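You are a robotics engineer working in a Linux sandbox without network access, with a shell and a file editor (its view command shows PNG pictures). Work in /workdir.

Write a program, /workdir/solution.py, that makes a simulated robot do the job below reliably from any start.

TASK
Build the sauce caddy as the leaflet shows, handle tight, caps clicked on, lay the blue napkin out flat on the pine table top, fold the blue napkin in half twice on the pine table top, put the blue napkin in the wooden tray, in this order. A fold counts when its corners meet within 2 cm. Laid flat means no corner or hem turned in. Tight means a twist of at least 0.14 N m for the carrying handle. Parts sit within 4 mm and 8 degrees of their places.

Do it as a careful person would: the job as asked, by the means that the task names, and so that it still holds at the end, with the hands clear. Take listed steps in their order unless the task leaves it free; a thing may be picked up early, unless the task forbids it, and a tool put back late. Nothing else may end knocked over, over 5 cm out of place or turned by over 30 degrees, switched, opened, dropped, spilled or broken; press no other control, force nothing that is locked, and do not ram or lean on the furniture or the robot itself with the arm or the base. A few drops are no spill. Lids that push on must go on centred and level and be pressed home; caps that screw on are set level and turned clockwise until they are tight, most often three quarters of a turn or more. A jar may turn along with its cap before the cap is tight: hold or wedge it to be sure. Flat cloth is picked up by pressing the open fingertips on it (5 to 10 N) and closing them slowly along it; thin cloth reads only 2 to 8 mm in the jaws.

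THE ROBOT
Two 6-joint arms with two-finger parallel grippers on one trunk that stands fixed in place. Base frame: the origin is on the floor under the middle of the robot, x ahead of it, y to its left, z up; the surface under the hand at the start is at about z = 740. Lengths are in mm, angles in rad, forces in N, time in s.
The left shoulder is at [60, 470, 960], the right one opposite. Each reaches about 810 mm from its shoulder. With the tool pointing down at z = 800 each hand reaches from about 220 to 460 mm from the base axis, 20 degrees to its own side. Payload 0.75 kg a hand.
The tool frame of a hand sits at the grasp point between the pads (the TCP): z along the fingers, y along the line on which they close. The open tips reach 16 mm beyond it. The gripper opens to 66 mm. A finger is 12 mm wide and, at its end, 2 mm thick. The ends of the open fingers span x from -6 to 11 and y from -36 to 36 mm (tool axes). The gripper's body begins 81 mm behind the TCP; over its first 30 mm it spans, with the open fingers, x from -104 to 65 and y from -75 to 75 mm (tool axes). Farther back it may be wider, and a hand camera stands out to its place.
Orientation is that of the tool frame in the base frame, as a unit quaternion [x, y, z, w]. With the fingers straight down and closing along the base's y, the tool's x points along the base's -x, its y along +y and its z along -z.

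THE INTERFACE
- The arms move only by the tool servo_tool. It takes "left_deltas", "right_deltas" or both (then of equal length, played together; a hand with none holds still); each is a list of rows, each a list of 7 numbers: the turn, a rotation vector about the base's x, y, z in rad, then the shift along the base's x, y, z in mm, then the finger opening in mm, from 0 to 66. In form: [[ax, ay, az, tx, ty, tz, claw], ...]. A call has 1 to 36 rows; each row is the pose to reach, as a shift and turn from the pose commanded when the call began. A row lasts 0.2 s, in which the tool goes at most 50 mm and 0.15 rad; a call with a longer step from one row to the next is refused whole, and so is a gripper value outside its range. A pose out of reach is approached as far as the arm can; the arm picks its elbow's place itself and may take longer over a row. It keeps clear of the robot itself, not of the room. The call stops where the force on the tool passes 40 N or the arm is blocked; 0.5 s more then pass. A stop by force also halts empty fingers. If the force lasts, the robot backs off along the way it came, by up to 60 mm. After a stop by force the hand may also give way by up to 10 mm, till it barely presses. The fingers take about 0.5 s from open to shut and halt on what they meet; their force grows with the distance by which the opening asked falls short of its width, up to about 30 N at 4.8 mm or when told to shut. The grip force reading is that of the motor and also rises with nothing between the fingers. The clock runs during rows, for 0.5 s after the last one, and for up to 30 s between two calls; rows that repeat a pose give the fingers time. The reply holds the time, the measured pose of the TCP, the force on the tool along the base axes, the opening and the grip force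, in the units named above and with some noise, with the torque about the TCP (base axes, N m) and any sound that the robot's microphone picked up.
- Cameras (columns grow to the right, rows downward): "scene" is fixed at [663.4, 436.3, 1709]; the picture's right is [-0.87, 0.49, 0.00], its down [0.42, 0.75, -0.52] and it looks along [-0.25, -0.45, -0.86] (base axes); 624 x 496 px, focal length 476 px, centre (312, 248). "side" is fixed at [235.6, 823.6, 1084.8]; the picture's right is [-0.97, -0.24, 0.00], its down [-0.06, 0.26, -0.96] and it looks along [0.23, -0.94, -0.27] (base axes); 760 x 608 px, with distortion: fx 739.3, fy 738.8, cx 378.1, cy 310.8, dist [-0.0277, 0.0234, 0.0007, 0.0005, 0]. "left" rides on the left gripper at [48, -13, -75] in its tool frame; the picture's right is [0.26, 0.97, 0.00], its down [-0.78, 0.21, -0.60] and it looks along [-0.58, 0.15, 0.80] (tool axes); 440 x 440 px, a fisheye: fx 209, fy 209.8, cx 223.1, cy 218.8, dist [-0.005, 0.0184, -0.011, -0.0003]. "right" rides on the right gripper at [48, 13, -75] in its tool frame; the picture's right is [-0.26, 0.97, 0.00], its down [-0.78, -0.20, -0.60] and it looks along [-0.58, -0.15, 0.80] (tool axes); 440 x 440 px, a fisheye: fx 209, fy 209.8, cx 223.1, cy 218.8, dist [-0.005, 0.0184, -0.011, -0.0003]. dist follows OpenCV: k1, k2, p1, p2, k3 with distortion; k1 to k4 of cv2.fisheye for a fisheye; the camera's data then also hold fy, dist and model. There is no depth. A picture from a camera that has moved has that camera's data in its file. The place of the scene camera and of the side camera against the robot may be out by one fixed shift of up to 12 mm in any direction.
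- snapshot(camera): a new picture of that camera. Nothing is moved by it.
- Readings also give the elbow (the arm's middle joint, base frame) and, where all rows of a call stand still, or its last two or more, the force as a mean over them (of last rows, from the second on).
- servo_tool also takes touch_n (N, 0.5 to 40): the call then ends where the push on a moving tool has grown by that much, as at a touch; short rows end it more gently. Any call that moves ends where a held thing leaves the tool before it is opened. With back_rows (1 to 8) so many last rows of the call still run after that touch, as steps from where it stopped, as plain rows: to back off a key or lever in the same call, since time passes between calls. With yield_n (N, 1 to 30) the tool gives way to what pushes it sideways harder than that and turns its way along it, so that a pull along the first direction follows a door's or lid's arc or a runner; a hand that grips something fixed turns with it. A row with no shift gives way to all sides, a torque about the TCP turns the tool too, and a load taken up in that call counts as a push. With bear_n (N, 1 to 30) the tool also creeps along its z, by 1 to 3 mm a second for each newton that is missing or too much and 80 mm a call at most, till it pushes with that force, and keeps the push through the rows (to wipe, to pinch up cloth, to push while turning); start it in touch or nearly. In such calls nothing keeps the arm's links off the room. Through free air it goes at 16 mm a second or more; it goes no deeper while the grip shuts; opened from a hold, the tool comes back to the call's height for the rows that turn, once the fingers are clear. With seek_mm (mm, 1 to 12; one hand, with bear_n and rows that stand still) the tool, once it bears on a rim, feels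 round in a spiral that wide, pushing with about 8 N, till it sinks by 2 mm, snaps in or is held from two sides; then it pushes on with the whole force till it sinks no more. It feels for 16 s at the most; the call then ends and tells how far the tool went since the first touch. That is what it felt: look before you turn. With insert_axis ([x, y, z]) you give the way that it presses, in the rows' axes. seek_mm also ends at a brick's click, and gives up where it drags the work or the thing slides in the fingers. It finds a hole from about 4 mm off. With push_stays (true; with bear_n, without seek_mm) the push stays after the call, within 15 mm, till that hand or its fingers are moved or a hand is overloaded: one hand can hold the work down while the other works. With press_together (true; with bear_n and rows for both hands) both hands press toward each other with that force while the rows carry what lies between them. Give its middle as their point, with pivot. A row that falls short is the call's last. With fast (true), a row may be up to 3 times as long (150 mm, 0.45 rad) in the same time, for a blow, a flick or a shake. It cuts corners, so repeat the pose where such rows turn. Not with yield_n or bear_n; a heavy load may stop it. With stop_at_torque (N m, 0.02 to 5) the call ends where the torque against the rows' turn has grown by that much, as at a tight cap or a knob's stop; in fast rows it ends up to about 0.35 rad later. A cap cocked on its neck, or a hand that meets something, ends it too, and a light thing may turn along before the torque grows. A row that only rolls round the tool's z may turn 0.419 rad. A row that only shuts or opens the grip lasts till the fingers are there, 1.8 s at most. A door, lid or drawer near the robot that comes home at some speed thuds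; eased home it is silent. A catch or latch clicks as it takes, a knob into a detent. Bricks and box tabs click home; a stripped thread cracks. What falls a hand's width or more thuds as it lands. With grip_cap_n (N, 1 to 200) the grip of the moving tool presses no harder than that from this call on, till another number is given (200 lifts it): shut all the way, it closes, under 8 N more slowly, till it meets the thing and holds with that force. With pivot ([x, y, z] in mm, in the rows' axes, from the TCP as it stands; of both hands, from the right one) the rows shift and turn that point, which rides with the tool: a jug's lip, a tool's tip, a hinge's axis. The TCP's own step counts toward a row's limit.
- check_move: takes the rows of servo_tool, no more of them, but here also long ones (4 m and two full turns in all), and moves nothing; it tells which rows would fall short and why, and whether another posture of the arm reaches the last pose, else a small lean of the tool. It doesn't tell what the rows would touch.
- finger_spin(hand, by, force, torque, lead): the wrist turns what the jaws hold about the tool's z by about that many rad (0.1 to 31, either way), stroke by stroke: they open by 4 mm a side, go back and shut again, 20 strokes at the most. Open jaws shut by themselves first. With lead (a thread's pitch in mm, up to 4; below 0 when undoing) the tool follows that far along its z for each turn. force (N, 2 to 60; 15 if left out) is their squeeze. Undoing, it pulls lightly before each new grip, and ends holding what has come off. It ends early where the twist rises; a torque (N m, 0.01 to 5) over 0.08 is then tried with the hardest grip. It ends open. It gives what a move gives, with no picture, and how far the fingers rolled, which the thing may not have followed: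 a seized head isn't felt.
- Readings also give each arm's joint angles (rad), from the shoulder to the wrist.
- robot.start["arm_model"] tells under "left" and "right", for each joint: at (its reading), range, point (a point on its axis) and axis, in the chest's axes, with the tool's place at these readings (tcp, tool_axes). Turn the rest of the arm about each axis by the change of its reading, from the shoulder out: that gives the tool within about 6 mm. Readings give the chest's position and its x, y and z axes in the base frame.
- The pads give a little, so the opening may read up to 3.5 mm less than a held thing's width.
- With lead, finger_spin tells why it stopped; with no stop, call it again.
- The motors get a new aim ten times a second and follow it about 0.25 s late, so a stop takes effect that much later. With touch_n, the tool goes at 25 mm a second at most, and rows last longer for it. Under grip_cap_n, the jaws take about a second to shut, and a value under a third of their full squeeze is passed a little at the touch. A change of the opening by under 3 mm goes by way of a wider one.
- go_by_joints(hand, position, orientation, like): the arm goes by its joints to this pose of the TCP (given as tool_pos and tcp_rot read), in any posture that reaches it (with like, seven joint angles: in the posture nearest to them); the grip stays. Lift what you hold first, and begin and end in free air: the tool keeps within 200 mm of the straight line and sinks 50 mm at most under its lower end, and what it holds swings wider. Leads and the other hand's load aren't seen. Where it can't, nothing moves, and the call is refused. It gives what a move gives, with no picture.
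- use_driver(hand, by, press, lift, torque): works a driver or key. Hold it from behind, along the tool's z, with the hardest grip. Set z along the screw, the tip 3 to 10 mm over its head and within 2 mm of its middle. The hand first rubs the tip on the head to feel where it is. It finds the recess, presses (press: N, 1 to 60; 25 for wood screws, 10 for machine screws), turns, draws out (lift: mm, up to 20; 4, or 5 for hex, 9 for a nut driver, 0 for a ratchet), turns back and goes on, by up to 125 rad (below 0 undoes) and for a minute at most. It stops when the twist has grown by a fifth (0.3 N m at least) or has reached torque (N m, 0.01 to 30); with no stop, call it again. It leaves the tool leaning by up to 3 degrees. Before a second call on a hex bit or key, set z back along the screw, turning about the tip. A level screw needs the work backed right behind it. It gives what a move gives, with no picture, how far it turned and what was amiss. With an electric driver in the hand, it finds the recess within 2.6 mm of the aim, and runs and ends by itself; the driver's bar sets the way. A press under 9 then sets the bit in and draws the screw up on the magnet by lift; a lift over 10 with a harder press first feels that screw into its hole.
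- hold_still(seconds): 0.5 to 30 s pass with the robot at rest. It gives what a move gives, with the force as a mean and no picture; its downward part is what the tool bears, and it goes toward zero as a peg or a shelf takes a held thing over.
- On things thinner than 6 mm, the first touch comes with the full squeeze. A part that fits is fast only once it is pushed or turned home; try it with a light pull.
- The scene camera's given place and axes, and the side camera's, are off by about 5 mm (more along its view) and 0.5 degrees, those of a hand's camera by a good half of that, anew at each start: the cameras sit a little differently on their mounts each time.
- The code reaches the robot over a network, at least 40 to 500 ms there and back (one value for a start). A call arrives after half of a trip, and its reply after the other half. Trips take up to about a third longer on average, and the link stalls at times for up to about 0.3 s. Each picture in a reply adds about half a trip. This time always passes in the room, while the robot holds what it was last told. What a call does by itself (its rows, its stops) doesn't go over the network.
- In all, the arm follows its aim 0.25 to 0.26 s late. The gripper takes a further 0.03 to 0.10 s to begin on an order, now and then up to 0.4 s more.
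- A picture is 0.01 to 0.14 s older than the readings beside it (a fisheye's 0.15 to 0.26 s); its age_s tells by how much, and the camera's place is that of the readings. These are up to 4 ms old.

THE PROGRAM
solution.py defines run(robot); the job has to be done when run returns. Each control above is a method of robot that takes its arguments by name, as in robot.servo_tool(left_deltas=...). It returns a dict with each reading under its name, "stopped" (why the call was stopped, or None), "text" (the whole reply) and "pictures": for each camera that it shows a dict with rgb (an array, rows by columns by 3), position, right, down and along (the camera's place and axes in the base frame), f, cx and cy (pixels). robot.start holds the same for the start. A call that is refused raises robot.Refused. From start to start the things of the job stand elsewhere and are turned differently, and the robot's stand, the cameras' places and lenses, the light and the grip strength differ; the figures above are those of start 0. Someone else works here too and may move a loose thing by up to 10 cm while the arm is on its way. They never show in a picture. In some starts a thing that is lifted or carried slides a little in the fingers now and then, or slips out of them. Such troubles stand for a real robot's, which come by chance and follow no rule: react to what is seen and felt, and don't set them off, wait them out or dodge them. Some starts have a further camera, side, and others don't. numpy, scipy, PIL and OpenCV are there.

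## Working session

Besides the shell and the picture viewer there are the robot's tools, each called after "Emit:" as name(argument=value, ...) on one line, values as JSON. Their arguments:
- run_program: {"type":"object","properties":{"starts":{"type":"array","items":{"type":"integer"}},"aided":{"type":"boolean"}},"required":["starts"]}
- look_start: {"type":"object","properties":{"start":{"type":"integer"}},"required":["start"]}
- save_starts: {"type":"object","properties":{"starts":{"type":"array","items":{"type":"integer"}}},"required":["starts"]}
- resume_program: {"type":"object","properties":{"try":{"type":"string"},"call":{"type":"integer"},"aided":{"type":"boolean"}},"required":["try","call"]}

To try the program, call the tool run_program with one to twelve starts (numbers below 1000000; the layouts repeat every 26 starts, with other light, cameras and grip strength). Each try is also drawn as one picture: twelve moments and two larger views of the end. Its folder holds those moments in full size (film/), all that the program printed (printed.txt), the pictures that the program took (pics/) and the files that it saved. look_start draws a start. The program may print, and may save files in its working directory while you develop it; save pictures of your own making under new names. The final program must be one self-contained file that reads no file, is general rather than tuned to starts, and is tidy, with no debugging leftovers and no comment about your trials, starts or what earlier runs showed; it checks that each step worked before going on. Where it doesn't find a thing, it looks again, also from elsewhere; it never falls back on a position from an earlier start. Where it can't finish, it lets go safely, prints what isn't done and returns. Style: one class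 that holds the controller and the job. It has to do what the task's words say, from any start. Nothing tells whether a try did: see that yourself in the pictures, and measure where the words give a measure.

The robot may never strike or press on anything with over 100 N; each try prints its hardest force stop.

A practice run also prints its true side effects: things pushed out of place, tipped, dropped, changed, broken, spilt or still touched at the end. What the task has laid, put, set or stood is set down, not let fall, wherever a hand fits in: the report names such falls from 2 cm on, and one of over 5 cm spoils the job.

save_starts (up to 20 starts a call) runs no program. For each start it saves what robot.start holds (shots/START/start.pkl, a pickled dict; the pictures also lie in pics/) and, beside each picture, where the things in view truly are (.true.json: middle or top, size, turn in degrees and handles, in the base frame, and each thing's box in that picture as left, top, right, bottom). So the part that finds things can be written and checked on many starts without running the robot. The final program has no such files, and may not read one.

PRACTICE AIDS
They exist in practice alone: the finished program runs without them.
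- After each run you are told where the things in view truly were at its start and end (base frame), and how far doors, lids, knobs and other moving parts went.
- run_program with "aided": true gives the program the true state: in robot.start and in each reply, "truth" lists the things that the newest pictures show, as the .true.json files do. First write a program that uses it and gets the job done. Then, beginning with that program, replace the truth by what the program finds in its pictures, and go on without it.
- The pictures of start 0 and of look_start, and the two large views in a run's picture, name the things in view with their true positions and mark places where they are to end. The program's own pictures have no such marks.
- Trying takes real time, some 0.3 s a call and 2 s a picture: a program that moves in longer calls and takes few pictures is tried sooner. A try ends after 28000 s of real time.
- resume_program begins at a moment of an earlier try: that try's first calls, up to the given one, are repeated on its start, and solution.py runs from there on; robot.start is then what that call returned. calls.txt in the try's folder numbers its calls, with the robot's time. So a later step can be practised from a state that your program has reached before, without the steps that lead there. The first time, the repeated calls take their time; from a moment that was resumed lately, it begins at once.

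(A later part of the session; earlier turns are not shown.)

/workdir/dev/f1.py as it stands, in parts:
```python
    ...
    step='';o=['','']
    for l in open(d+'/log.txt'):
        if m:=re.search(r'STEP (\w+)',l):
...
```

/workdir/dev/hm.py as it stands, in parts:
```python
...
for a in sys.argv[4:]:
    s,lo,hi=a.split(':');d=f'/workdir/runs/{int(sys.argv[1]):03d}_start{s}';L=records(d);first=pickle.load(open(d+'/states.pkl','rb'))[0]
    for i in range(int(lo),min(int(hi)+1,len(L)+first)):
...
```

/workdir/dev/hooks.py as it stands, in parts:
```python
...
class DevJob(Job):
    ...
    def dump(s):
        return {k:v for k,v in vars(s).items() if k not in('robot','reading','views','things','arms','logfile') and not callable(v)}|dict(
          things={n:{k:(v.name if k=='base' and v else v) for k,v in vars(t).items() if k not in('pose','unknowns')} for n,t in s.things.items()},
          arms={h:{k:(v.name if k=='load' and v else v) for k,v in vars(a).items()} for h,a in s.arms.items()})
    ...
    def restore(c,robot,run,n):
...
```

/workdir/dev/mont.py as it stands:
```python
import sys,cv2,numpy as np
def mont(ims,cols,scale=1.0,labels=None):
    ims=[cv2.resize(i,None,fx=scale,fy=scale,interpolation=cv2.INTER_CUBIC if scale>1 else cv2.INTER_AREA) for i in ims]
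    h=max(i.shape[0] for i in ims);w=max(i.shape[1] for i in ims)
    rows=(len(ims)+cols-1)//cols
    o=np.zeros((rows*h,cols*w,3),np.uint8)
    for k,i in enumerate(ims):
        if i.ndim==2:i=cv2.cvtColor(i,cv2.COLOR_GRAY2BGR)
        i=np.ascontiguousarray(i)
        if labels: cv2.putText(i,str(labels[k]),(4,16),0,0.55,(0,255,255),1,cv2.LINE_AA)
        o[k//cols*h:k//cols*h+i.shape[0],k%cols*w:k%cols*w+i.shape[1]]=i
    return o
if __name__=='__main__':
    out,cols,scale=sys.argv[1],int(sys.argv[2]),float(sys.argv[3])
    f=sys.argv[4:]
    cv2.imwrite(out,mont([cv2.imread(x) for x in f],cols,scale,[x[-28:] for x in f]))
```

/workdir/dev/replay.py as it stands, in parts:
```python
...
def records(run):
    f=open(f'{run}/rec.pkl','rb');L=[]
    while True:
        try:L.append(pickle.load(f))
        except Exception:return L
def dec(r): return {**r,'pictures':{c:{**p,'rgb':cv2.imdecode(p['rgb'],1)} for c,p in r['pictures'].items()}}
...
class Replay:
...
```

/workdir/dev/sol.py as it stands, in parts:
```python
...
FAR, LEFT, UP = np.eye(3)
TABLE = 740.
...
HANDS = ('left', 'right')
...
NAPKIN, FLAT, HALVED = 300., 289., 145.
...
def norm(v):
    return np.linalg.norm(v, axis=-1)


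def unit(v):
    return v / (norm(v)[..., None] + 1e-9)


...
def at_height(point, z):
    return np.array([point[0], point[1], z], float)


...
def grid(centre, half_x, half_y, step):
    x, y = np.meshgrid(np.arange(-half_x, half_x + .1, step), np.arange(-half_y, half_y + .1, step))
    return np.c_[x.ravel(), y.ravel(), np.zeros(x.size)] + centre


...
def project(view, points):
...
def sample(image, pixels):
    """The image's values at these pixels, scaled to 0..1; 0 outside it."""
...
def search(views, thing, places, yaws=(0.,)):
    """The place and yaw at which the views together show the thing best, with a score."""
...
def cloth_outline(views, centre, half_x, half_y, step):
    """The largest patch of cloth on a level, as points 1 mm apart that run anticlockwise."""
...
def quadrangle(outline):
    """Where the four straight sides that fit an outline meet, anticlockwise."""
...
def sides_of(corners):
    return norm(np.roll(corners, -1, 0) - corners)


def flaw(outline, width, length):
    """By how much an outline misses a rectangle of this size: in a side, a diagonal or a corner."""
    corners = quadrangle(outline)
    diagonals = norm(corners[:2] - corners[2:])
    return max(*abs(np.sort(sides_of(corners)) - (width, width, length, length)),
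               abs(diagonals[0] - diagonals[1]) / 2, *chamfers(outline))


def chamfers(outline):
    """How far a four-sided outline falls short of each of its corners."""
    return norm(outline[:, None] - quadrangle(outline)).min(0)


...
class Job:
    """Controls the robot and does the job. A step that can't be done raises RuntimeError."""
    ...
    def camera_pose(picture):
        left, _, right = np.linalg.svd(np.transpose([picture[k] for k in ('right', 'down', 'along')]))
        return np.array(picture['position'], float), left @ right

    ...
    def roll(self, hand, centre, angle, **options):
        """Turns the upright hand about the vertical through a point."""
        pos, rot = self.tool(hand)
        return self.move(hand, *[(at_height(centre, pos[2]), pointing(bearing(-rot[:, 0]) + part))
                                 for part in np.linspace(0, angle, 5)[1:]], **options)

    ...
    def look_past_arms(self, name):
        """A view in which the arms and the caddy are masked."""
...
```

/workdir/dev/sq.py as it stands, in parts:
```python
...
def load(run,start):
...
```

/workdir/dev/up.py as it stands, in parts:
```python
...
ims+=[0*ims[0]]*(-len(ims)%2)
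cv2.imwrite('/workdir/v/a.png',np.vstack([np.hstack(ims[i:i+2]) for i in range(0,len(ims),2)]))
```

```bash
cd /workdir; cat src/60_seeing.py; sed -n 1,135p src/20_vision.py
```

```text
    # ------------------------------------------------------------ seeing

    @staticmethod
    def camera_pose(picture):
        left, _, right = np.linalg.svd(np.transpose([picture[k] for k in ('right', 'down', 'along')]))
        return np.array(picture['position'], float), left @ right

    def look(self, name):
        """Takes a picture; the view's pose follows the calibration."""
        picture = self.call('snapshot', camera=name)['pictures'][name]
        camera, rgb = self.cameras[name], np.asarray(picture['rgb'])
        if camera.pine is None:
            camera.pine = pine_colour(rgb)
        view = Record(
            name=name, fisheye=picture.get('model') == 'fisheye',
            focal=np.array([picture['f'], picture.get('fy', picture['f'])]),
            centre=np.array([picture['cx'], picture['cy']]),
            dist=np.array(picture.get('dist', [0] * 5), float),
            smooth=cv2.GaussianBlur(rgb, (0, 0), .7), maps=colour_maps(rgb, camera.pine),
            free=np.full(rgb.shape[:2], 255, np.uint8))
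        if name in HANDS:
            joints = inverse(name, *compose(self.camera_pose(picture), invert(camera.mount)),
                             self.joints(name)[3])
            flex = unknown([.001] * 3 + [.3] * 3)
            view.unknowns = [camera.error, self.arms[name].error, flex]
            view.hand = Record(unknowns=view.unknowns[1:], gap=self.gap(name),
                               pose=lambda: displaced(self.tool(name, joints), flex.value))
            view.pose = lambda: displaced(compose(view.hand.pose(), camera.mount), camera.error.value)
        else:
            view.unknowns = [camera.error]
            view.pose = lambda: displaced(camera.mount, camera.error.value)
        self.refresh(view)
        return view

    def refresh(self, view):
        """Brings a view's pose up to date; masks the hand's own fingers and the leaflet's print."""
        view.pos, view.rot = view.pose()
        view.free[:] = 0 if view.name in HANDS else 255
        if view.name in HANDS:
            pos, rot = view.hand.pos, view.hand.rot = view.hand.pose()
            cv2.circle(view.free, view.centre.astype(int).tolist(), int(1.08 * view.focal[0]), 255, -1)
            view.free[int(view.centre[1] + .65 * view.focal[1]):] = 0
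            for piece in finger_pieces(view.hand.gap):
                blank_out(view.free, project(view, piece @ rot.T + pos), 2)
        view.open = np.minimum(view.free, 255 - view.maps['dark'])
        view.real = view.open.copy()
        leaflet = self.things['leaflet']
        if leaflet.pos is not None:
            slope = np.array([LEAFLET_LEAN, 0, LEAFLET_HEIGHT])
            face = np.array([[slope * t + (0, y * (LEAFLET_HALF + 5), 0) for y in np.linspace(-1, 1, 7)]
                             for t in np.linspace(0, 1, 5)]) @ leaflet.rot.T + leaflet.pos
            for i, k in product(range(4), range(6)):
                patch = face[i:i + 2, k:k + 2].reshape(4, 3)
                if ((patch - view.pos) @ view.rot[:, 2]).min() > 0:
                    blank_out(view.real, project(view, patch), 1)

    def add_thing(self, name, kind, colour, base=None, offset=()):
        self.things[name] = Record(name=name, kind=kind, colour=colour, pos=None, rot=np.eye(3),
                                   base=self.things.get(base), offset=np.array(offset, float),
                                   fitted=False, fall=0.)

    def scan(self, views, thing, near=None, radius=0.):
        """Searches for a standing thing, near a place or all over the table; gives score and pose."""
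        coarse = {'table': 30, 'leaflet': 16, 'tray': 12, 'caddy': 10}.get(thing.kind, 6)
        yaws = {'leaflet': np.arange(-.35, .36, .07), 'tray': np.arange(8) * np.pi / 16,
                'caddy': np.arange(8) * np.pi / 16}.get(thing.kind, [0.])
        if near is not None:
            places = grid(at_height(near, TABLE), radius, radius, coarse)
        elif thing.kind == 'table':
            places = grid((570, 0, TABLE), 150, 390, coarse)
        elif thing.kind == 'leaflet':
            places = grid(self.things['table'].pos + (80, 0, 0), 112, 496, coarse)
        else:
            places = grid(self.things['table'].pos, *BOX['table'][:2], coarse)
        if thing.kind not in ('table', 'leaflet') and self.things['leaflet'].pos is not None:
            local = (places - self.things['leaflet'].pos) @ self.things['leaflet'].rot
            places = places[(local[:, 0] < 0) | (abs(local[:, 1]) > LEAFLET_HALF)]
        _, pos, yaw = search(views, thing, places, yaws)
        score, pos, yaw = search(views, thing, grid(pos, coarse, coarse, coarse / 4),
                                 yaw + np.linspace(-.09, .09, 7) if len(yaws) > 1 else yaws)
        return score, (pos, rot_z(yaw))

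    def find_all(self, views):
        for thing in self.things.values():
            thing.score, pose = self.scan(views, thing)
            thing.pos, thing.rot = pose if thing.score > .25 or thing.kind == 'table' else (None, pose[1])
            if thing.kind == 'leaflet':
                for view in views:
                    self.refresh(view)

    def calibrate(self, views, sightings, noise):
        """Fits the arms, the cameras and the things' places to what has been seen."""
        blocks = {id(block): block for view in views for block in view.unknowns}
        places = [loosen(thing, on_table(thing))
                  for thing in self.things.values() if thing.pos is not None]
        adjust(sightings, [*blocks.values(), *places], noise)
        for view in views:
            self.refresh(view)

    def spot(self, views, radius):
        """Rough sightings of the things' middles, for as long as the cameras are far off."""
        sightings = []
        for view, thing in product(views, self.things.values()):
            if thing.pos is not None and thing.kind not in ('table', 'leaflet'):
                score, (pos, _) = self.scan([view], thing, thing.pos, radius)
                middle = UP * template(thing)[0][0, 2]
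                if score > .5:
                    sightings.append(Record(view=view, thing=thing, points=np.array([middle] * 2),
                                            pixels=project(view, pos + middle), across=np.eye(2)))
        return sightings

    @staticmethod
    def edges(view, thing, reach):
        eye = (view.pos - thing.pos) @ thing.rot
        return [trace(view, thing, edge, reach) for edge in outlines(thing, eye) if len(edge[0])]

    @staticmethod
    def finger_edges(view, reach):
        sightings = []
        for side, (outward, tip, root) in product((-1, 1), FINGER_EDGES):
            points = (np.linspace(tip, root, 24) + (0, view.hand.gap / 2, 0)) * (1, side, 1)
            tangents = np.tile(unit(points[1] - points[0]), (len(points), 1))
            normals = np.tile((0., side * outward, 0.), (len(points), 1))
            sightings.append(trace(view, view.hand, (points, tangents, normals, 'finger'), reach))
        return sightings

    def list_things(self):
        self.add_thing('table', 'table', 'pine')
        self.add_thing('leaflet', 'leaflet', 'white')
        self.add_thing('tray', 'tray', 'brown')
        self.add_thing('caddy', 'caddy', 'brown')
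        self.add_thing('handle', 'handle', 'brown', 'caddy', UP * BOX['caddy'][2])
        wells = {colour: (x * WELL_OFFSET, y * WELL_OFFSET, WELL_FLOOR) for colour, (x, y) in WELL_OF.items()}
        self.add_thing('salt', 'salt', 'white', 'caddy', wells['white'])
        for colour in SAUCES:
            self.add_thing(colour + ' bottle', 'bottle', colour, 'caddy', wells[colour])
            self.add_thing(colour + ' cap', 'cap', colour, colour + ' bottle', UP * CAP_SEAT)

    def survey(self):
        """Looks the table over, finds the things and calibrates both arms against them."""
        self.list_things()
        self.follow({hand: self.swing(hand, self.rest_pose(hand)) for hand in HANDS})
        fixed = self.overview()
        views = fixed + self.sweep()
        self.work_out(fixed, views)
        self.find_heap(views)
        self.find_plate(views)
        self.bench = self.choose_bench()

    def overview(self):
        """The fixed cameras' views, with the arms out of the way."""
        for hand in HANDS:
            self.park(hand)
        return [self.look(name) for name in self.cameras if name not in HANDS]

    def sweep(self):
        """Views from the empty hands, from all round the table."""
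        views = []
        for index in range(len(SURVEY)):
            tracks = {}
            for hand in self.empty_hands():
                mirror = np.array([1, SIDE[hand], 1, 1, SIDE[hand], SIDE[hand]])
                station = SURVEY[index if hand == 'left' else index - len(SURVEY) // 2]
                pos, spot, heading = np.split(mirror * station, [3, 5])
                tracks[hand] = self.swing(hand, (pos, aimed(at_height(spot, TABLE) - pos, heading[0])))
                self.arms[hand].gap = OPEN if index % 3 != 1 else 40.
            self.follow(tracks, rest=2)
            views += [self.look(hand) for hand in tracks]
        return views

    def locate(self, thing):
        """Searches the whole table for a thing that is not where it was."""
        views, rot = self.overview(), thing.rot if thing.kind in BOX else np.eye(3)
        for again in (True, False):
            thing.pos, thing.fall = None, 0.
            score, (thing.pos, turned) = self.scan([self.isolate(view, thing) for view in views], thing)
            thing.rot = least_turned(turned, rot)
            if score > .12:
                close = self.look_at(thing.pos, grid(thing.pos + UP * 290, 180, 180, 90))
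                if thing.kind in BOX:
                    if self.recheck(close or views, thing):
                        return
                elif self.examine(close or views, thing, 130) > .25:
                    middle = hull_points(thing).mean(0)
                    close += self.look_at(middle, middle + np.vstack([ring(120, 160, 12), ring(170, 230, 12)]))
                    if self.examine(close or views, thing, 60) > .35:
                        return
            if again:
                views = self.overview() + self.sweep()
        thing.pos = None
        raise RuntimeError(f'the {thing.name} is not to be found')

    def examine(self, views, thing, radius):
        """Finds out whether a part stands or has fallen over, and just where; gives how sure that is."""
        near, thing.pos = at_height(hull_points(thing).mean(0), TABLE), None
        masked, fits = [self.isolate(view, thing) for view in views], []
        for thing.fall, yaw in [(0., 0.), *product(FALLS[thing.kind], np.arange(20) * np.pi / 10)]:
            foot = near - rot_z(yaw)[:, 0] * np.sin(thing.fall) * PROFILE[thing.kind][-1][1] / 2
            score, place, _ = search(masked, thing, grid(foot, radius, radius, 5), [yaw])
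            thing.pos, thing.rot = resting(thing, place, yaw)
            share = self.measure(views, thing, on_table(thing), reaches=(12, 7, 4, 2)) if score > 0 else 0
            fits.append((.7 * share + .3 * score + .05 * (not thing.fall), thing.pos, thing.rot, thing.fall))
        sureness, thing.pos, thing.rot, thing.fall = max(fits, key=lambda fit: fit[0])
        return sureness

    def work_out(self, fixed, views):
        def fingers(reach):
            return [s for view in views[len(fixed):] for s in self.finger_edges(view, reach)]

        for reach in (22, 14, 8, 4):
            self.calibrate(views, fingers(reach), reach)
        for evidence, radius, noise in ((fixed, 96, 6.), (views, 36, 3.)):
            self.find_all(evidence)
            self.calibrate(views, self.spot(views, radius) + fingers(4), noise)
        for reaches in ((8, 6, 4), (5, 3, 2, 2)):
            self.find_all(views)
            marks = [thing for thing in self.things.values()
                     if thing.pos is not None and thing.kind not in ('leaflet', 'salt', 'handle')]
            for reach in reaches:
                found = [s for view, thing in product(views, marks) for s in self.edges(view, thing, reach)]
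                self.calibrate(views, found + fingers(reach), .4 * reach)
        self.find_all(views)
        for thing in self.things.values():
            if thing.pos is not None and thing.kind != 'leaflet':
                self.measure(views, thing, on_table(thing))

    def measure(self, views, thing, sigma, frame=None, reaches=(8, 5, 3, 2, 2)):
        """Fits a thing, with all that is fitted to it, to its edges; gives the share found in place."""
        change, parts = loosen(thing, sigma, frame), {thing.name: thing}
        for part in self.things.values():
            if part.fitted and part.base.name in parts:
                parts[part.name] = part
                part.unknowns = [change]
                part.pose = lambda part=part: compose(part.base.pose(), (part.offset, np.eye(3)))
                part.pos, part.rot = part.pose()
        sights = [(self.isolate(view, part), part) for view, part in product(views, parts.values())]
        for reach in reaches:
            sightings = [s for view, part in sights for s in self.edges(view, part, reach)]
            adjust(sightings, [change], .5 * reach)
        found = sum((abs(misfit(s)) < 1.2).sum() for s in sightings)
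        return found / (sum(s.expected for s in sightings) + 5)

    def isolate(self, view, thing):
        """A copy of the view in which things that hide this one, or look like it, are masked."""
        view = Record(**{**vars(view), 'free': view.free.copy()})
        for other in self.things.values():
            if other is thing or other.pos is None or other.kind in ('table', 'leaflet'):
                continue
            hull = hull_points(other)
            alike = other.colour == thing.colour and thing.kind != 'handle'
            hides = other.kind in PROFILE and (
                thing.pos is None or thing.kind not in PROFILE or other.pos[2] > thing.pos[2] + 60
                or (hull[:, 2].max() > thing.pos[2]
                    and norm((other.pos - view.pos)[:2]) < norm((thing.pos - view.pos)[:2])))
            if (alike or hides) and ((hull - view.pos) @ view.rot[:, 2]).min() > 0:
                blank_out(view.free, project(view, hull), 2)
        view.open, view.real = np.minimum(view.open, view.free), np.minimum(view.real, view.free)
        return view

    def recheck(self, views, thing):
        """Measures a thing on the table anew, even if it was moved; tells whether it is seen."""
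        pos, rot = thing.pos, thing.rot
        fits = [(.4, pos, rot), (self.measure(views, thing, on_table(thing)) + .1, thing.pos, thing.rot)]
        if fits[1][0] < .6 and not thing.fall:
            thing.pos = None
            score, (thing.pos, turned) = self.scan([self.isolate(view, thing) for view in views],
                                                   thing, pos, 130)
            thing.rot = least_turned(turned, rot)
            if score > .25:
                fits.append((self.measure(views, thing, on_table(thing)), thing.pos, thing.rot))
        share, thing.pos, thing.rot = max(fits, key=lambda fit: fit[0])
        self.follow_up()
        return share > .4

    def find_heap(self, views):
        """The space that the napkin fills, as points."""
        table = self.things['table']
        points = np.vstack([grid(table.pos + UP * z, *BOX['table'][:2], 10) for z in range(2, 70, 12)])
        blue, seen = np.zeros((2, len(points)))
        for view in views:
            pixels = project(view, points)
            visible = sample(view.real, pixels)
            blue += visible * sample(view.maps['blue'], pixels)
            seen += visible
        self.heap = points[blue > .8 * seen + .3]
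        self.napkin = self.heap.mean(0) if len(self.heap) else table.pos

# ---------------------------------------------------------------- pictures

def lens(view, x, y):
    k = view.dist
    r2 = np.minimum(x * x + y * y, 1)
    gain = 1 + r2 * (k[0] + r2 * (k[1] + r2 * k[4]))
    return np.stack([x * gain + 2 * k[2] * x * y + k[3] * (r2 + 2 * x * x),
                     y * gain + 2 * k[3] * x * y + k[2] * (r2 + 2 * y * y)], -1)


def fisheye_gain(view, angle):
    return np.polyval(np.r_[view.dist[3::-1], 1], np.minimum(angle * angle, 1.7))


def project(view, points):
    local = (np.asarray(points, float) - view.pos) @ view.rot
    if view.fisheye:
        radius = np.hypot(local[..., 0], local[..., 1]) + 1e-9
        angle = np.arctan2(radius, local[..., 2])
        plane = local[..., :2] * (angle * fisheye_gain(view, angle) / radius)[..., None]
    else:
        depth = np.maximum(local[..., 2], 1)
        plane = lens(view, local[..., 0] / depth, local[..., 1] / depth)
    return plane * view.focal + view.centre


def rays(view, pixels):
    plane = (np.asarray(pixels, float) - view.centre) / view.focal
    if view.fisheye:
        angle = radius = norm(plane)[..., None] + 1e-9
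        for _ in range(5):
            angle = radius / fisheye_gain(view, angle)
        local = np.concatenate([plane * np.sin(angle) / radius, np.cos(angle)], -1)
    else:
        ideal = plane
        for _ in range(5):
            ideal = ideal + plane - lens(view, ideal[..., 0], ideal[..., 1])
        local = unit(np.concatenate([ideal, np.ones_like(ideal[..., :1])], -1))
    return local @ view.rot.T


def sample(image, pixels):
    """The image's values at these pixels, scaled to 0..1; 0 outside it."""
    flat = np.clip(pixels, -9, 9999).astype(np.float32).reshape(-1, 2)
    padded = np.zeros(((len(flat) // 256 + 1) * 256, 2), np.float32)
    padded[:len(flat)] = flat
    values = cv2.remap(image, padded.reshape(-1, 256, 2), None, cv2.INTER_LINEAR)
    values = values.reshape(-1, *image.shape[2:])[:len(flat)]
    return values.reshape(np.shape(pixels)[:-1] + image.shape[2:]) / np.float32(255)


def ramp(x, zero, one):
    return np.clip((x - zero) / (one - zero), 0, 1)


def smoothed(rgb):
    return cv2.GaussianBlur(rgb.astype(np.float32), (0, 0), .7) + 4


def pine_colour(rgb):
    """The table's colour, which serves as a camera's white balance."""
    image = smoothed(rgb)
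    warm, cool = np.log(image[..., 0] / image[..., 1]), np.log(image[..., 2] / image[..., 1])
    wood = (warm > .05) & (warm < .55) & (cool < -.3) & (cool > -.85) & (image[..., 1] > 70)
    return np.median(image[wood], 0) if wood.sum() > 500 else np.array([190., 148., 92.])


def colour_maps(rgb, pine):
    """How much each pixel looks like each material, 0..255."""
    red, green, blue = cv2.split(np.log(smoothed(rgb) / pine.astype(np.float32)))
    a, b = red - green, blue - green
    maps = dict(
        red=ramp(a, .42, .6),
        green=ramp(a, -.3, -.5) * ramp(b, .35, .15),
        yellow=ramp(b, -.3, -.55) * ramp(a, -.2, -.1) * ramp(a, .35, .25),
        blue=ramp(b - a, .8, 1.05) * ramp(b, .4, .55) * ramp(a, -.3, -.45),
        brown=(ramp(a + .35 * b, .04, .09) * ramp(a, -.1, -.04) * ramp(a, .6, .48)
               * ramp(green, -.15, -.35)),
        white=ramp(b, .09, .2) * ramp(b - a, 1, .8) * ramp(green, -1, -.75) * ramp(a, .05, -.03),
        dark=ramp(red, -.85, -1.15) * ramp(a, .04, -.02) * ramp(a, -.5, -.4) * ramp(b - a, 1, .85),
        pine=ramp(abs(a), .14, .08) * ramp(abs(b + .03), .28, .18) * ramp(green, -.9, -.7))
    # Toward its outline a glossy part mirrors the table, and only a tint of its own colour is left.
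    maps.update({'red tint': ramp(a, .2, .48) * ramp(b, -.5, -.35),
                 'green tint': ramp(a + b, -.18, -.5) * ramp(a, -.07, -.2),
                 'yellow tint': ramp(b, -.2, -.5) * ramp(a, -.2, -.1) * ramp(a, .35, .25)})
    maps['bare'] = ramp(b - a, .65, .2)
    maps['cloth'] = cv2.dilate(maps['blue'], np.ones((5, 5))) * (1 - maps['bare'])
    for colour in SAUCES:
        maps[colour + ' tint'] = np.maximum(maps[colour], maps[colour + ' tint'])
    return {name: (value * 255).astype(np.uint8) for name, value in maps.items()}


def blank_out(mask, pixels, margin):
    """Clears the hull of these pixels in a mask."""
    hull = cv2.convexHull(np.clip(pixels, -2000, 2000).astype(np.int32))
    cv2.fillConvexPoly(mask, hull, 0)
    cv2.polylines(mask, [hull], True, 0, 2 * margin)


def finger_pieces(gap):
    """Convex clouds of points, in the tool frame, that cover the two fingers."""
    sections = np.array([(16, -1.5, 9, 0, 2), (-24, -16, 17, 3.5, 19), (-33, -19, 25, 4.5, 25),
                         (-45, -24, 29, 5, 28), (-72, -27, 27, 5, 28)])
    for side, (a, b) in product((-1, 1), zip(sections, sections[1:])):
        yield np.array([(x, side * (gap / 2 + y), z) for z, x0, x1, y0, y1 in np.linspace(a, b, 3)
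                        for x, y in product(np.linspace(x0, x1, 3), np.linspace(y0, y1, 3))])


# ---------------------------------------------------------------- finding things

def resting(thing, place, yaw):
    """The pose of a round thing that stands, or lies fallen, with its foot over a place."""
    lowest = min(z * np.cos(thing.fall) - radius * np.sin(thing.fall) for radius, z in PROFILE[thing.kind])
    return place - UP * lowest, rot_z(yaw) @ rot_y(thing.fall)


def template(thing):
    """Points within and just outside a thing's outline; x faces the camera if it stands and is round."""
    kind = thing.kind
    if thing.fall:
        radii, heights = np.transpose(PROFILE[kind][4 if kind == 'handle' else 0:])
        along = np.interp((.3, .1, .5, .7, .9), (0, 1), heights[[0, -1]])
        sections = list(zip(np.interp(along, heights, radii), along))
        inside = [(0, y * radius, z) for radius, z in sections for y in (0, -.6, .6)]
        outside = [(0, y * (1.3 * radius + 8), z) for radius, z in sections for y in (-1, 1)]
        outside += [(0, y, z) for y in (-6, 6) for z in (heights[0] - 20, heights[-1] + 12)]
        pos, rot = resting(thing, np.zeros(3), 0)
        return inside @ rot.T + pos, outside @ rot.T + pos
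    if kind == 'leaflet':
        slope = np.array([LEAFLET_LEAN, 0, LEAFLET_HEIGHT])
        across = np.linspace(15 - LEAFLET_HALF, LEAFLET_HALF - 15, 9)
        inside = [slope * .05 + (0, y, 0) for y in across]
        inside += [slope * t + (0, y, 0) for t in (.15, .3, .45, .6) for y in across[[0, -1]]]
        outside = [(-14, y, 0) for y in across]
        outside += [(x, y * (LEAFLET_HALF + 18), z) for x, z in ((4, 0), (8, 12), (14, 24))
```

```bash
cd /workdir/dev; cat replay.py | head -60; cat > ear.py <<'E'
"""ear.py run starts...: rectified views of the fold results, each camera"""
from replay import *
import re
rows=[]
for s in sys.argv[2:]:
    d=f'/workdir/runs/{int(sys.argv[1]):03d}_start{s}';L=records(d);row=[];step=0
    for l in open(d+'/log.txt'):
        if 'STEP' in l:step=1
        if (m:=re.search(r'^(\d+) .*NAP view (\[\[.*?\]\]) open (\d+)',l)) and step:
            C=np.array(eval(m[2]),float);n=int(m[1])
            if np.ptp(C[:,0])>200:continue
            c=np.array([C[:,0].min()+50,C[:,1].max()-50,746])
            for k in (n-1,n):
                p=list(dec(L[k][2])['pictures'].values())[0]
                v=Record(fisheye=p.get('model')=='fisheye',focal=np.array([p['f'],p.get('fy',p['f'])]),centre=np.array([p['cx'],p['cy']]),dist=np.array(p.get('dist',[0]*5),float));v.pos,v.rot=Job.camera_pose(p)
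                G=grid(c,110,110,1).reshape(221,221,3).transpose(1,0,2)[::-1,::-1]
                im=sample(p['rgb'],project(v,G));b=im[...,2];bl=im[...,2]>1.3*im[...,0]
                g=np.clip(.5+1.6*np.log((b+.01)/np.median(b[bl])),0,1);im=np.where(bl[...,None],g[...,None],im[...,::-1]);im=np.ascontiguousarray((im*255).astype(np.uint8))
                cv2.putText(im,f'{s}:{k} %d'%max(x for x in norm(C[:,None]-C).ravel() if x<180),(2,11),0,.4,(0,0,255));row.append(im)
    row=row[-4:];row+=[0*row[0]]*(4-len(row));rows.append(np.hstack(row))
cv2.imwrite('/workdir/v/a.png',np.vstack(rows))
E
python3 ear.py 93 34 138 242 8 294
```

```text
import pickle,sys,os,glob,time
os.environ.setdefault('OMP_NUM_THREADS','1');os.environ.setdefault('OPENBLAS_NUM_THREADS','1')
from sol import *
import sol
from mont import mont
cv2.setNumThreads(1)
exec(open('/workdir/dev/hooks.py').read())
def records(run):
    f=open(f'{run}/rec.pkl','rb');L=[]
    while True:
        try:L.append(pickle.load(f))
        except Exception:return L
def dec(r): return {**r,'pictures':{c:{**p,'rgb':cv2.imdecode(p['rgb'],1)} for c,p in r['pictures'].items()}}
class End(BaseException):pass
class Replay:
    class Refused(Exception):pass
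    def __init__(s,run,stop=None): s.L=records(run);s.start=dec(s.L[0][2]);s.n=0;s.stop=stop
    def __getattr__(s,name):
        def f(**k):
            s.n+=1
            if s.n>=len(s.L) or s.L[s.n][0]!=name or (s.stop and s.n>s.stop): raise End(s.n,name)
            return dec(s.L[s.n][2])
        return f
def rundir(s,n=None): return sorted(glob.glob(f'/workdir/runs/{"%03d"%n if n else "*"}_start{s}'))[-1]
def mk(run,stop=None,log='/dev/null'):
    j=DevJob(Replay(run,stop));j.logfile=log;return j
COL=dict(red=(0,0,255),green=(0,255,0),yellow=(0,255,255),blue=(255,0,0),brown=(0,70,140),white=(255,255,255),dark=(120,0,120),pine=(90,110,110))
def paint(v): return np.clip(sum(v.maps[k][...,None]/255*np.array(c) for k,c in COL.items()),0,255).astype(np.uint8)
def dots(im,uv,sc,col,r=7):
    for u in np.reshape(uv,(-1,2)):
        if np.abs(u).max()<2000:cv2.circle(im,tuple((((u+.5)*sc-.5)*8).astype(int).tolist()),r,col,-1,cv2.LINE_AA,3)
def show(v,things=(),sc=1,sight=(),mask=True):
    im=cv2.resize(v.smooth[...,::-1],None,fx=sc,fy=sc,interpolation=cv2.INTER_CUBIC)
    if mask:cv2.drawContours(im,cv2.findContours(cv2.resize(v.free,None,fx=sc,fy=sc,interpolation=0),cv2.RETR_LIST,1)[0],-1,(160,0,160),1)
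    for t in things:
        if t.pos is None:continue
        P=template('leaflet')[0] if t.kind=='leaflet' else np.vstack([e[0] for e in outlines(t,(v.pos-t.pos)@t.rot)])
        dots(im,project(v,P@t.rot.T+t.pos),sc,(255,255,0))
    for s in sight:
        if s.view is v:dots(im,s.pixels,sc,(0,0,255))
    return im
def at(run,n):
    """Job restored just before call n+1 of a (possibly resumed) run"""
    d=f'/workdir/runs/{run}';first=pickle.load(open(d+'/states.pkl','rb'))[0]
    rb=Replay(d);j=DevJob.restore(rb,run,n);j.logfile='/dev/stdout';rb.n=n-first
    for _,_,r in rb.L[:rb.n+1]:j.reading.update(r)
    return j
```

View /workdir/v/a.png

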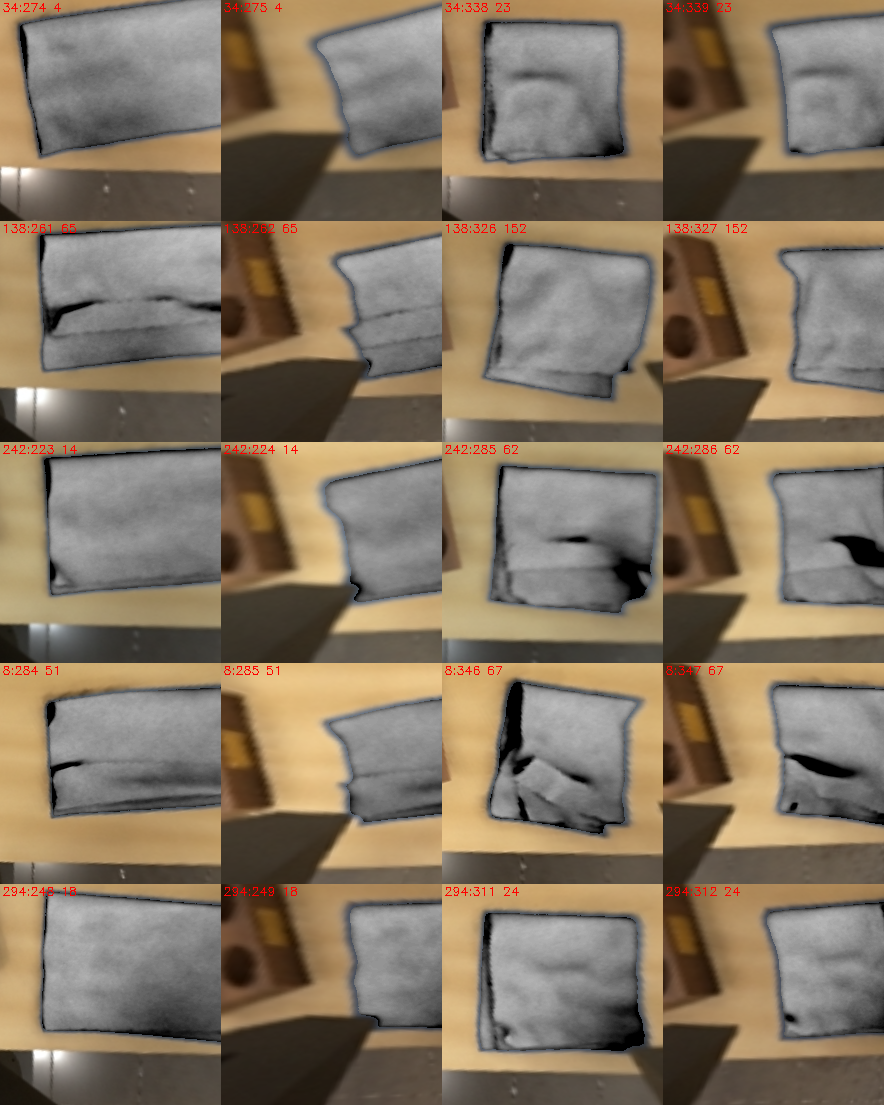

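```bash
cd /workdir/dev; cat > ds.py <<'E'
"""collect fold results: rectified shade per camera + truth"""
from replay import *
import re
out=[]
for r in sys.argv[2:]:
  for d in sorted(glob.glob(f'/workdir/runs/{int(r):03d}_start*')):
    want=[];step=''
    for l in open(d+'/log.txt'):
        if m:=re.search(r'STEP (\w+)',l):step=m[1];done=False
        if 'HANG off' in l:done=True
        if (m:=re.search(r'^(\d+) .*NAP view (\[\[.*?\]\]) open (\d+)',l)) and step.startswith('fold') and done:
            want.append((int(m[1]),step,np.array(eval(m[2]),float)));step=''
    if not want:continue
    rb=Replay(d)
    for n,step,C in want:
        j=DevJob.restore(rb,d.split('/')[-1],n-3);j.logfile='/dev/null';rb.n=n-3
        for _,_,x in rb.L[:rb.n+1]:j.reading.update(x)
        views=[j.look_past_arms(k) for k in('scene',*HANDS)]
        o=cloth_outline(views,at_height(j.napkin,TABLE+2),300,450,2)
        if o is None:continue
        D=np.sort(norm(C[:,None]-C),1);err=D[:,1].max() if step=='fold_across' else D.max()
        V=[Record(**{k:getattr(v,k) for k in 'name fisheye focal centre dist smooth pos rot real'.split()},maps={k:v.maps[k] for k in('blue','cloth','bare')}) for v in views]
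        out.append((d.split('/')[-1],n,step,C,err,o,V))
pickle.dump(out,open(sys.argv[1],'wb'));print(len(out))
E
time (python3 ds.py /tmp/ds1.pkl 88 89 90 & python3 ds.py /tmp/ds2.pkl 91 92 93; wait)
```

```text
48
48
real	0m10.872s
user	0m13.793s
sys	0m2.579s
```

```bash
cd /workdir/dev; cat > cr.py <<'E'
from replay import *
D=sum((pickle.load(open(f,'rb')) for f in sorted(glob.glob('/tmp/ds*.pkl'))),[])
def shade_lines(views,outline,margin=14,size=17):
    corners=quadrangle(outline)
    points=grid(at_height(corners.mean(0),TABLE+6),170,170,1).reshape(341,341,3)
    facings=unit(np.cross(np.roll(corners,-1,0)-corners,UP))
    inner=((points[...,None,:]-corners)*facings).sum(-1).max(-1)<-margin
    res=[]
    for v in views:
        px=project(v,points);sh=np.log(sample(v.smooth,px)[...,1:].sum(-1)+.03)
        ok=cv2.erode((sample(v.real,px)*sample(v.maps['blue'],px)>.5).astype(np.uint8),np.ones((13,13)))*inner
        bh=cv2.morphologyEx(cv2.GaussianBlur(sh,(0,0),1.),cv2.MORPH_BLACKHAT,cv2.getStructuringElement(cv2.MORPH_ELLIPSE,(size,size)))*ok
        res.append(bh)
    return res
if __name__=='__main__':
  for step in('fold_across','fold_along'):
    print(step)
    for d,n,s,C,err,o,V in sorted(D,key=lambda x:x[4]):
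        if s!=step:continue
        R=shade_lines(V,o);R2=shade_lines(V,o,22)
        print(d[:3],d[9:].rjust(3),'err %3d'%err,'flaw %3d'%flaw(o,HALVED,FLAT if s=='fold_across' else HALVED),[int(100*np.sort(r.ravel())[-60]) for r in R],[int(100*np.sort(r.ravel())[-60]) for r in R2],np.sort(sides_of(quadrangle(o))).round().astype(int),int(chamfers(o).max()))
E
python3 cr.py
```

```text
fold_across
093  34 err   4 flaw   7 [5, 4, 3] [5, 4, 3] [140 142 290 297] 5
090 138 err   9 flaw   8 [3, 3, 3] [3, 3, 3] [142 144 289 295] 8
093  86 err  11 flaw   9 [3, 4, 3] [3, 4, 3] [140 143 289 299] 5
090   8 err  11 flaw   8 [12, 17, 11] [12, 15, 11] [137 143 289 296] 8
090  60 err  12 flaw  11 [3, 3, 3] [3, 3, 3] [139 140 290 295] 11
089   8 err  12 flaw   9 [4, 4, 4] [4, 2, 4] [139 141 288 294] 9
090 294 err  12 flaw  16 [7, 69, 40] [6, 68, 40] [129 143 282 298] 14
089  86 err  12 flaw   6 [15, 8, 19] [8, 6, 3] [139 141 291 293] 6
091  60 err  13 flaw  15 [6, 9, 27] [4, 9, 8] [129 148 295 296] 10
090 268 err  13 flaw   8 [4, 13, 11] [4, 13, 11] [139 143 290 291] 8
089  34 err  13 flaw  11 [5, 6, 5] [5, 6, 5] [138 146 281 293] 11
091  34 err  13 flaw   7 [4, 3, 2] [3, 2, 2] [138 141 291 294] 7
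089 112 err  13 flaw   8 [3, 2, 3] [3, 2, 3] [143 144 288 298] 6
092  34 err  14 flaw  19 [64, 65, 40] [57, 56, 35] [125 134 290 296] 7
093 242 err  14 flaw   6 [2, 2, 2] [2, 2, 2] [141 142 292 295] 4
093 294 err  18 flaw   9 [7, 2, 5] [2, 2, 2] [136 147 292 298] 5
089 138 err  18 flaw  10 [16, 5, 17] [7, 2, 6] [142 147 285 296] 10
089 216 err  18 flaw  10 [52, 7, 44] [50, 7, 42] [137 146 283 296] 10
093 190 err  18 flaw   8 [3, 3, 3] [3, 3, 3] [140 141 291 298] 4
091 242 err  19 flaw  16 [4, 3, 3] [4, 3, 3] [137 143 288 295] 12
090 112 err  20 flaw   9 [11, 9, 7] [5, 4, 6] [147 152 282 295] 9
090  34 err  21 flaw  10 [29, 4, 24] [12, 3, 15] [134 141 287 296] 8
092  60 err  21 flaw   5 [16, 26, 35] [13, 23, 27] [141 141 288 294] 5
091 294 err  22 flaw  15 [2, 3, 3] [2, 3, 2] [141 145 292 294] 15
088 112 err  23 flaw  10 [5, 6, 40] [4, 6, 37] [139 147 280 298] 10
088  34 err  23 flaw  13 [5, 5, 3] [5, 4, 3] [142 142 294 294] 13
089 190 err  24 flaw  19 [43, 46, 54] [36, 46, 53] [137 151 280 297] 19
091 164 err  25 flaw  20 [54, 8, 69] [54, 8, 69] [124 152 276 301] 13
090 164 err  25 flaw   7 [3, 8, 9] [2, 8, 9] [137 141 282 295] 7
090 190 err  26 flaw  12 [9, 10, 41] [9, 10, 39] [141 143 281 297] 12
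090 216 err  26 flaw  12 [44, 46, 51] [44, 46, 48] [133 149 282 297] 8
091 190 err  26 flaw  19 [4, 3, 5] [4, 3, 4] [133 155 292 295] 19
090 242 err  27 flaw   8 [23, 5, 14] [7, 4, 8] [137 145 288 292] 6
092 242 err  27 flaw  16 [8, 7, 8] [8, 6, 7] [128 140 291 293] 6
090  86 err  27 flaw   9 [5, 5, 12] [4, 5, 8] [141 144 285 294] 9
092 216 err  28 flaw  21 [34, 75, 67] [34, 68, 67] [124 141 285 298] 12
091 112 err  29 flaw  12 [6, 4, 7] [6, 4, 6] [153 154 294 299] 12
093 268 err  33 flaw  26 [10, 54, 14] [9, 50, 14] [118 132 292 293] 8
091 268 err  33 flaw  21 [35, 31, 32] [32, 28, 27] [124 132 290 295] 5
088 216 err  35 flaw  19 [70, 10, 63] [65, 7, 58] [139 146 289 292] 19
088   8 err  37 flaw  10 [12, 16, 38] [11, 8, 25] [140 146 284 295] 10
091  86 err  37 flaw  17 [25, 24, 42] [25, 24, 42] [128 128 291 294] 4
093  60 err  39 flaw  13 [31, 55, 36] [31, 55, 35] [131 148 290 298] 7
088 138 err  43 flaw  24 [25, 28, 57] [17, 24, 44] [120 127 288 291] 13
093   8 err  51 flaw  21 [9, 25, 8] [9, 13, 8] [124 127 292 293] 6
093 216 err  52 flaw  18 [12, 60, 11] [8, 53, 8] [138 141 290 296] 18
093 164 err  58 flaw   9 [11, 56, 15] [4, 56, 11] [140 143 284 299] 5
093 112 err  58 flaw   7 [13, 18, 54] [12, 16, 51] [141 147 291 297] 5
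093 138 err  65 flaw   8 [33, 34, 50] [33, 32, 50] [139 144 292 292] 4
092   8 err  67 flaw  69 [25, 20, 21] [13, 6, 9] [ 75  93 285 302] 6
fold_along
090 138 err   9 flaw   8 [6, 5, 8] [4, 3, 6] [138 144 146 149] 8
090  34 err  13 flaw   9 [18, 22, 17] [18, 22, 17] [138 146 146 153] 9
091 164 err  15 flaw   6 [0, 5, 8] [0, 5, 8] [139 141 142 144] 4
090 190 err  15 flaw  17 [3, 10, 40] [1, 8, 6] [134 148 155 155] 17
090   8 err  17 flaw   9 [12, 11, 9] [12, 11, 9] [143 146 146 147] 9
090 242 err  19 flaw   7 [14, 10, 10] [12, 9, 10] [139 143 147 147] 7
090 216 err  21 flaw  12 [52, 49, 57] [48, 49, 55] [133 147 148 156] 9
091  60 err  23 flaw   8 [15, 15, 7] [4, 4, 3] [139 144 144 149] 8
093  34 err  23 flaw   6 [10, 11, 8] [10, 11, 8] [141 142 148 148] 6
093 294 err  24 flaw  10 [2, 9, 10] [2, 6, 5] [135 142 142 144] 4
089  34 err  25 flaw  20 [27, 21, 20] [19, 21, 20] [125 141 154 156] 12
090 164 err  26 flaw  11 [21, 20, 32] [10, 10, 19] [141 147 148 149] 11
092  60 err  27 flaw  11 [29, 62, 34] [29, 61, 34] [137 140 143 155] 11
091  86 err  29 flaw  34 [27, 21, 23] [8, 8, 3] [110 144 159 166] 19
088   8 err  30 flaw  24 [24, 36, 43] [24, 36, 43] [132 143 144 157] 24
088  34 err  31 flaw  17 [48, 21, 37] [48, 21, 37] [140 143 146 162] 10
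090 268 err  32 flaw  13 [10, 9, 7] [9, 9, 7] [143 147 148 150] 13
089 138 err  32 flaw  12 [17, 18, 21] [15, 14, 18] [139 140 148 149] 12
090  86 err  32 flaw  15 [73, 58, 52] [73, 58, 52] [130 140 148 150] 13
089 112 err  33 flaw   9 [39, 26, 44] [39, 26, 44] [135 145 150 151] 9
088 216 err  34 flaw  24 [10, 54, 31] [9, 54, 28] [140 143 150 152] 24
089   8 err  35 flaw  29 [30, 30, 51] [29, 26, 51] [126 143 151 174] 19
090 294 err  35 flaw  10 [3, 17, 14] [1, 5, 4] [134 142 152 155] 10
093 190 err  36 flaw   6 [2, 1, 11] [2, 1, 2] [138 143 144 145] 6
091 294 err  41 flaw  25 [31, 8, 16] [0, 3, 3] [144 154 158 170] 12
088 112 err  41 flaw  19 [54, 38, 59] [54, 38, 59] [126 138 140 153] 15
090  60 err  54 flaw  19 [36, 60, 48] [35, 60, 44] [125 141 150 154] 17
089  86 err  54 flaw  12 [58, 47, 49] [58, 45, 49] [143 144 147 150] 12
089 190 err  55 flaw  12 [59, 43, 48] [59, 43, 48] [144 146 152 157] 11
093 242 err  62 flaw  10 [18, 26, 49] [8, 26, 47] [141 141 142 151] 10
093   8 err  67 flaw  13 [30, 27, 67] [25, 25, 67] [131 139 141 147] 13
092 242 err  76 flaw   9 [34, 27, 65] [33, 27, 65] [138 142 144 147] 9
088 138 err  95 flaw  19 [33, 45, 34] [33, 45, 32] [125 127 133 146] 10
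089 216 err 108 flaw   9 [58, 46, 79] [58, 38, 74] [135 141 145 146] 9
093 112 err 109 flaw   6 [17, 9, 18] [12, 8, 10] [139 142 148 148] 5
093 268 err 123 flaw  23 [6, 5, 4] [6, 5, 4] [121 140 144 147] 20
093 216 err 138 flaw  25 [4, 3, 5] [3, 3, 3] [139 143 156 161] 25
093 164 err 139 flaw   9 [0, 2, 5] [0, 2, 2] [135 142 147 149] 9
091  34 err 140 flaw  12 [58, 40, 29] [42, 40, 28] [143 145 147 151] 12
093  86 err 145 flaw  14 [39, 28, 27] [39, 28, 27] [138 139 146 159] 11
092  34 err 151 flaw  40 [65, 53, 48] [64, 38, 48] [119 135 143 185] 23
093 138 err 152 flaw  19 [5, 5, 6] [4, 4, 5] [137 145 156 161] 19
093  60 err 157 flaw  20 [19, 68, 10] [12, 8, 7] [124 142 143 147] 7
090 112 err 161 flaw  14 [18, 38, 66] [18, 33, 66] [134 135 151 160] 8
092   8 err 165 flaw  87 [43, 48, 41] [40, 48, 23] [ 58 153 166 200] 39
092 216 err 182 flaw  64 [44, 59, 66] [44, 54, 65] [127 148 176 210] 16
```

```bash
cd /workdir/dev; python3 f2.py 84 85 86 87 88 89 90 91 92 93 2>/dev/null | python3 -c "
import sys,re,numpy as np
for l in sys.stdin:
    if l.startswith('=='):name=l.strip();H=None
    m=re.match(r'\s+(view|held|up) ',l)
    if m:
        C=np.array([list(map(float,x.split(','))) for x in re.findall(r'\((.*?)\)',l)])
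        if m[1]=='view':V=C
        if m[1]=='held':H=C;g=l.split(' g')[-1].strip()
        if m[1]=='up':
            lost=[k for k in(2,3) if C[k,2]<80]
            print(name,'pre',int(np.linalg.norm(V[2]-V[3])),'g',g,'->',l.split(' g')[-1].strip(),'LOST' if lost else '',[(k,(H[k]-H[4]).tolist(),H[k,2]) for k in lost] or (H[2:4]-H[4]).astype(int).tolist())
"; grep -h "END real" ../runs/093_*/log.txt ../runs/051_*/log.txt | head -30
```

```text
306 t663 END real 1299 cpu 30
327 t659 END real 1238 cpu 31
319 t603 END real 1114 cpu 30
306 t593 END real 1052 cpu 29
324 t670 END real 1197 cpu 31
286 t663 END real 1161 cpu 29
280 t560 END real 1064 cpu 29
312 t639 END real 1334 cpu 30
339 t689 END real 1427 cpu 31
295 t593 END real 1097 cpu 28
347 t703 END real 1556 cpu 31
266 t586 END real 982 cpu 28
574 t1406 END real 1941 cpu 65
670 t1856 END real 3112 cpu 73
727 t1691 END real 2958 cpu 77
703 t1822 END real 3455 cpu 75
746 t1858 END real 3167 cpu 81
689 t1862 END real 3091 cpu 77
687 t1818 END real 2999 cpu 76
764 t1940 END real 3183 cpu 81
659 t1582 END real 2883 cpu 75
879 t2293 END real 4172 cpu 82
937 t2284 END real 4485 cpu 98
672 t1583 END real 2897 cpu 72
```

```bash
cd /workdir/dev; cat > lo.py <<'E'
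import sys,re,numpy as np
for l in sys.stdin:
    if l.startswith('=='):name=l.strip();H=None
    m=re.match(r'\s+(view|held|up) ',l)
    if m:
        C=np.array([list(map(float,x.split(','))) for x in re.findall(r'\((.*?)\)',l)])
        if m[1]=='view':V=C
        if m[1]=='held':H=C;g=l.split(' g')[-1].strip()
        if m[1]=='up':
            lost=[k for k in(2,3) if C[k,2]<80]
            if np.linalg.norm(V[2]-V[3])<22:print(name,'pre',(V[2]-V[3]).astype(int),'g',g,'->',l.split(' g')[-1].strip(),'LOST' if lost else '',[(k,(H[k]-H[4]).tolist(),H[k,2]) for k in lost] or (H[2:4]-H[4]).astype(int).tolist())
E
for r in 85 86 87 88 89 90 91 92 93; do python3 f2.py $r 2>/dev/null; done | python3 lo.py
```

```text
== 088_start112 A pre [-9 -2  8] g 2.1 1.9 -> 2.0 1.9  [[1, -2, 6], [2, 13, -4]]
== 089_start8 A pre [  6 -10  -6] g 2.0 2.1 -> 2.0 2.3  [[-2, 0, 25], [-4, 5, 17]]
== 089_start34 B pre [-4 -2  4] g 1.8 2.2 -> 2.0 2.1  [[-4, 4, 3], [0, -2, 1]]
== 089_start86 B pre [-6 -3  1] g 1.8 2.0 -> 1.8 1.9 LOST [(3, [16.0, 23.0, 7.0], np.float64(12.0))]
== 089_start112 A pre [-3 -1  7] g 2.2 2.0 -> 2.2 1.9  [[-10, 11, 22], [0, -2, -4]]
== 089_start138 B pre [-7 -9 11] g 2.1 2.2 -> 1.9 2.2  [[3, -3, 16], [2, -3, -3]]
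== 089_start190 B pre [-20  -6   2] g 2.1 1.9 -> 2.1 1.9 LOST [(3, [5.0, 12.0, -3.0], np.float64(1.0))]
== 089_start216 A pre [-12  -5  11] g 1.7 2.3 -> 1.7 2.1 LOST [(3, [17.0, 2.0, -4.0], np.float64(1.0))]
== 090_start8 A pre [ 6 -8  4] g 2.3 2.2 -> 2.3 2.0  [[-1, 0, 3], [-9, 6, -2]]
== 090_start34 B pre [-17 -11   6] g 1.9 1.9 -> 1.9 1.7 LOST [(3, [19.0, 13.0, -13.0], np.float64(1.0))]
== 090_start60 A pre [-8 -5  6] g 2.4 1.9 -> 2.2 1.9  [[-5, 5, 13], [3, -3, 3]]
== 090_start112 A pre [ 0 20  4] g 1.9 2.0 -> 1.9 2.0 LOST [(3, [17.0, -8.0, -7.0], np.float64(11.0))]
== 090_start138 B pre [-3 -3  9] g 1.7 1.8 -> 1.7 1.8  [[1, -1, 14], [0, -2, 6]]
== 090_start190 B pre [-17  -2   5] g 1.7 2.2 -> 1.7 2.2  [[-4, 4, 3], [4, -4, 9]]
== 090_start216 A pre [ -7 -10  18] g 2.0 2.1 -> 2.0 2.1  [[-14, 8, 24], [-9, 5, 11]]
== 090_start242 B pre [2 2 0] g 2.0 2.0 -> 2.0 1.9  [[-2, 2, 5], [-2, 2, 1]]
== 090_start268 A pre [ 1  1 11] g 2.2 1.8 -> 2.2 1.8  [[0, -1, 24], [-2, -3, -1]]
== 091_start34 B pre [1 2 1] g 1.6 2.2 -> 1.6 1.7 LOST [(3, [21.0, 15.0, -13.0], np.float64(2.0))]
== 091_start60 A pre [-2 -4  2] g 1.8 1.5 -> 1.8 1.4  [[2, -1, 8], [3, -3, -3]]
== 091_start164 A pre [-2  0  1] g 2.0 1.5 -> 2.0 0.9  [[-2, 1, 1], [-4, 3, 8]]
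== 091_start190 B pre [-4 18  0] g 1.7 2.2 -> 1.7 1.9 LOST [(3, [13.0, 4.0, -11.0], np.float64(1.0))]
== 091_start242 B pre [-9 13  2] g 2.0 2.0 -> 2.0 2.0 LOST [(3, [29.0, 7.0, -15.0], np.float64(1.0))]
== 091_start294 B pre [-2 13 16] g 1.7 1.7 -> 1.7 1.7 LOST [(3, [22.0, 0.0, -9.0], np.float64(5.0))]
== 092_start34 B pre [-5  9  0] g 2.0 65.8 -> 2.0 65.8 LOST [(3, [22.0, 50.0, -11.0], np.float64(1.0))]
== 092_start60 A pre [-12 -10  15] g 1.8 66.0 -> 1.8 66.0  [[0, 38, 22], [7, 34, 14]]
== 093_start34 B pre [ 1 -3  1] g 2.4 1.9 -> 2.4 1.7  [[0, -1, 0], [-2, 1, 1]]
== 093_start86 B pre [ 6 -6  0] g 1.6 1.6 -> 1.6 1.6 LOST [(3, [15.0, 19.0, -15.0], np.float64(1.0))]
== 093_start190 B pre [ -7 -12   7] g 2.2 2.4 -> 2.2 2.4  [[0, 1, 15], [-1, 3, 13]]
== 093_start242 B pre [ -1 -17   4] g 2.0 1.9 -> 2.0 1.9  [[5, -4, -1], [-4, 5, 5]]
== 093_start294 B pre [ 0 -1  3] g 2.3 2.1 -> 2.3 2.1  [[-3, 3, 15], [0, 0, 8]]
```

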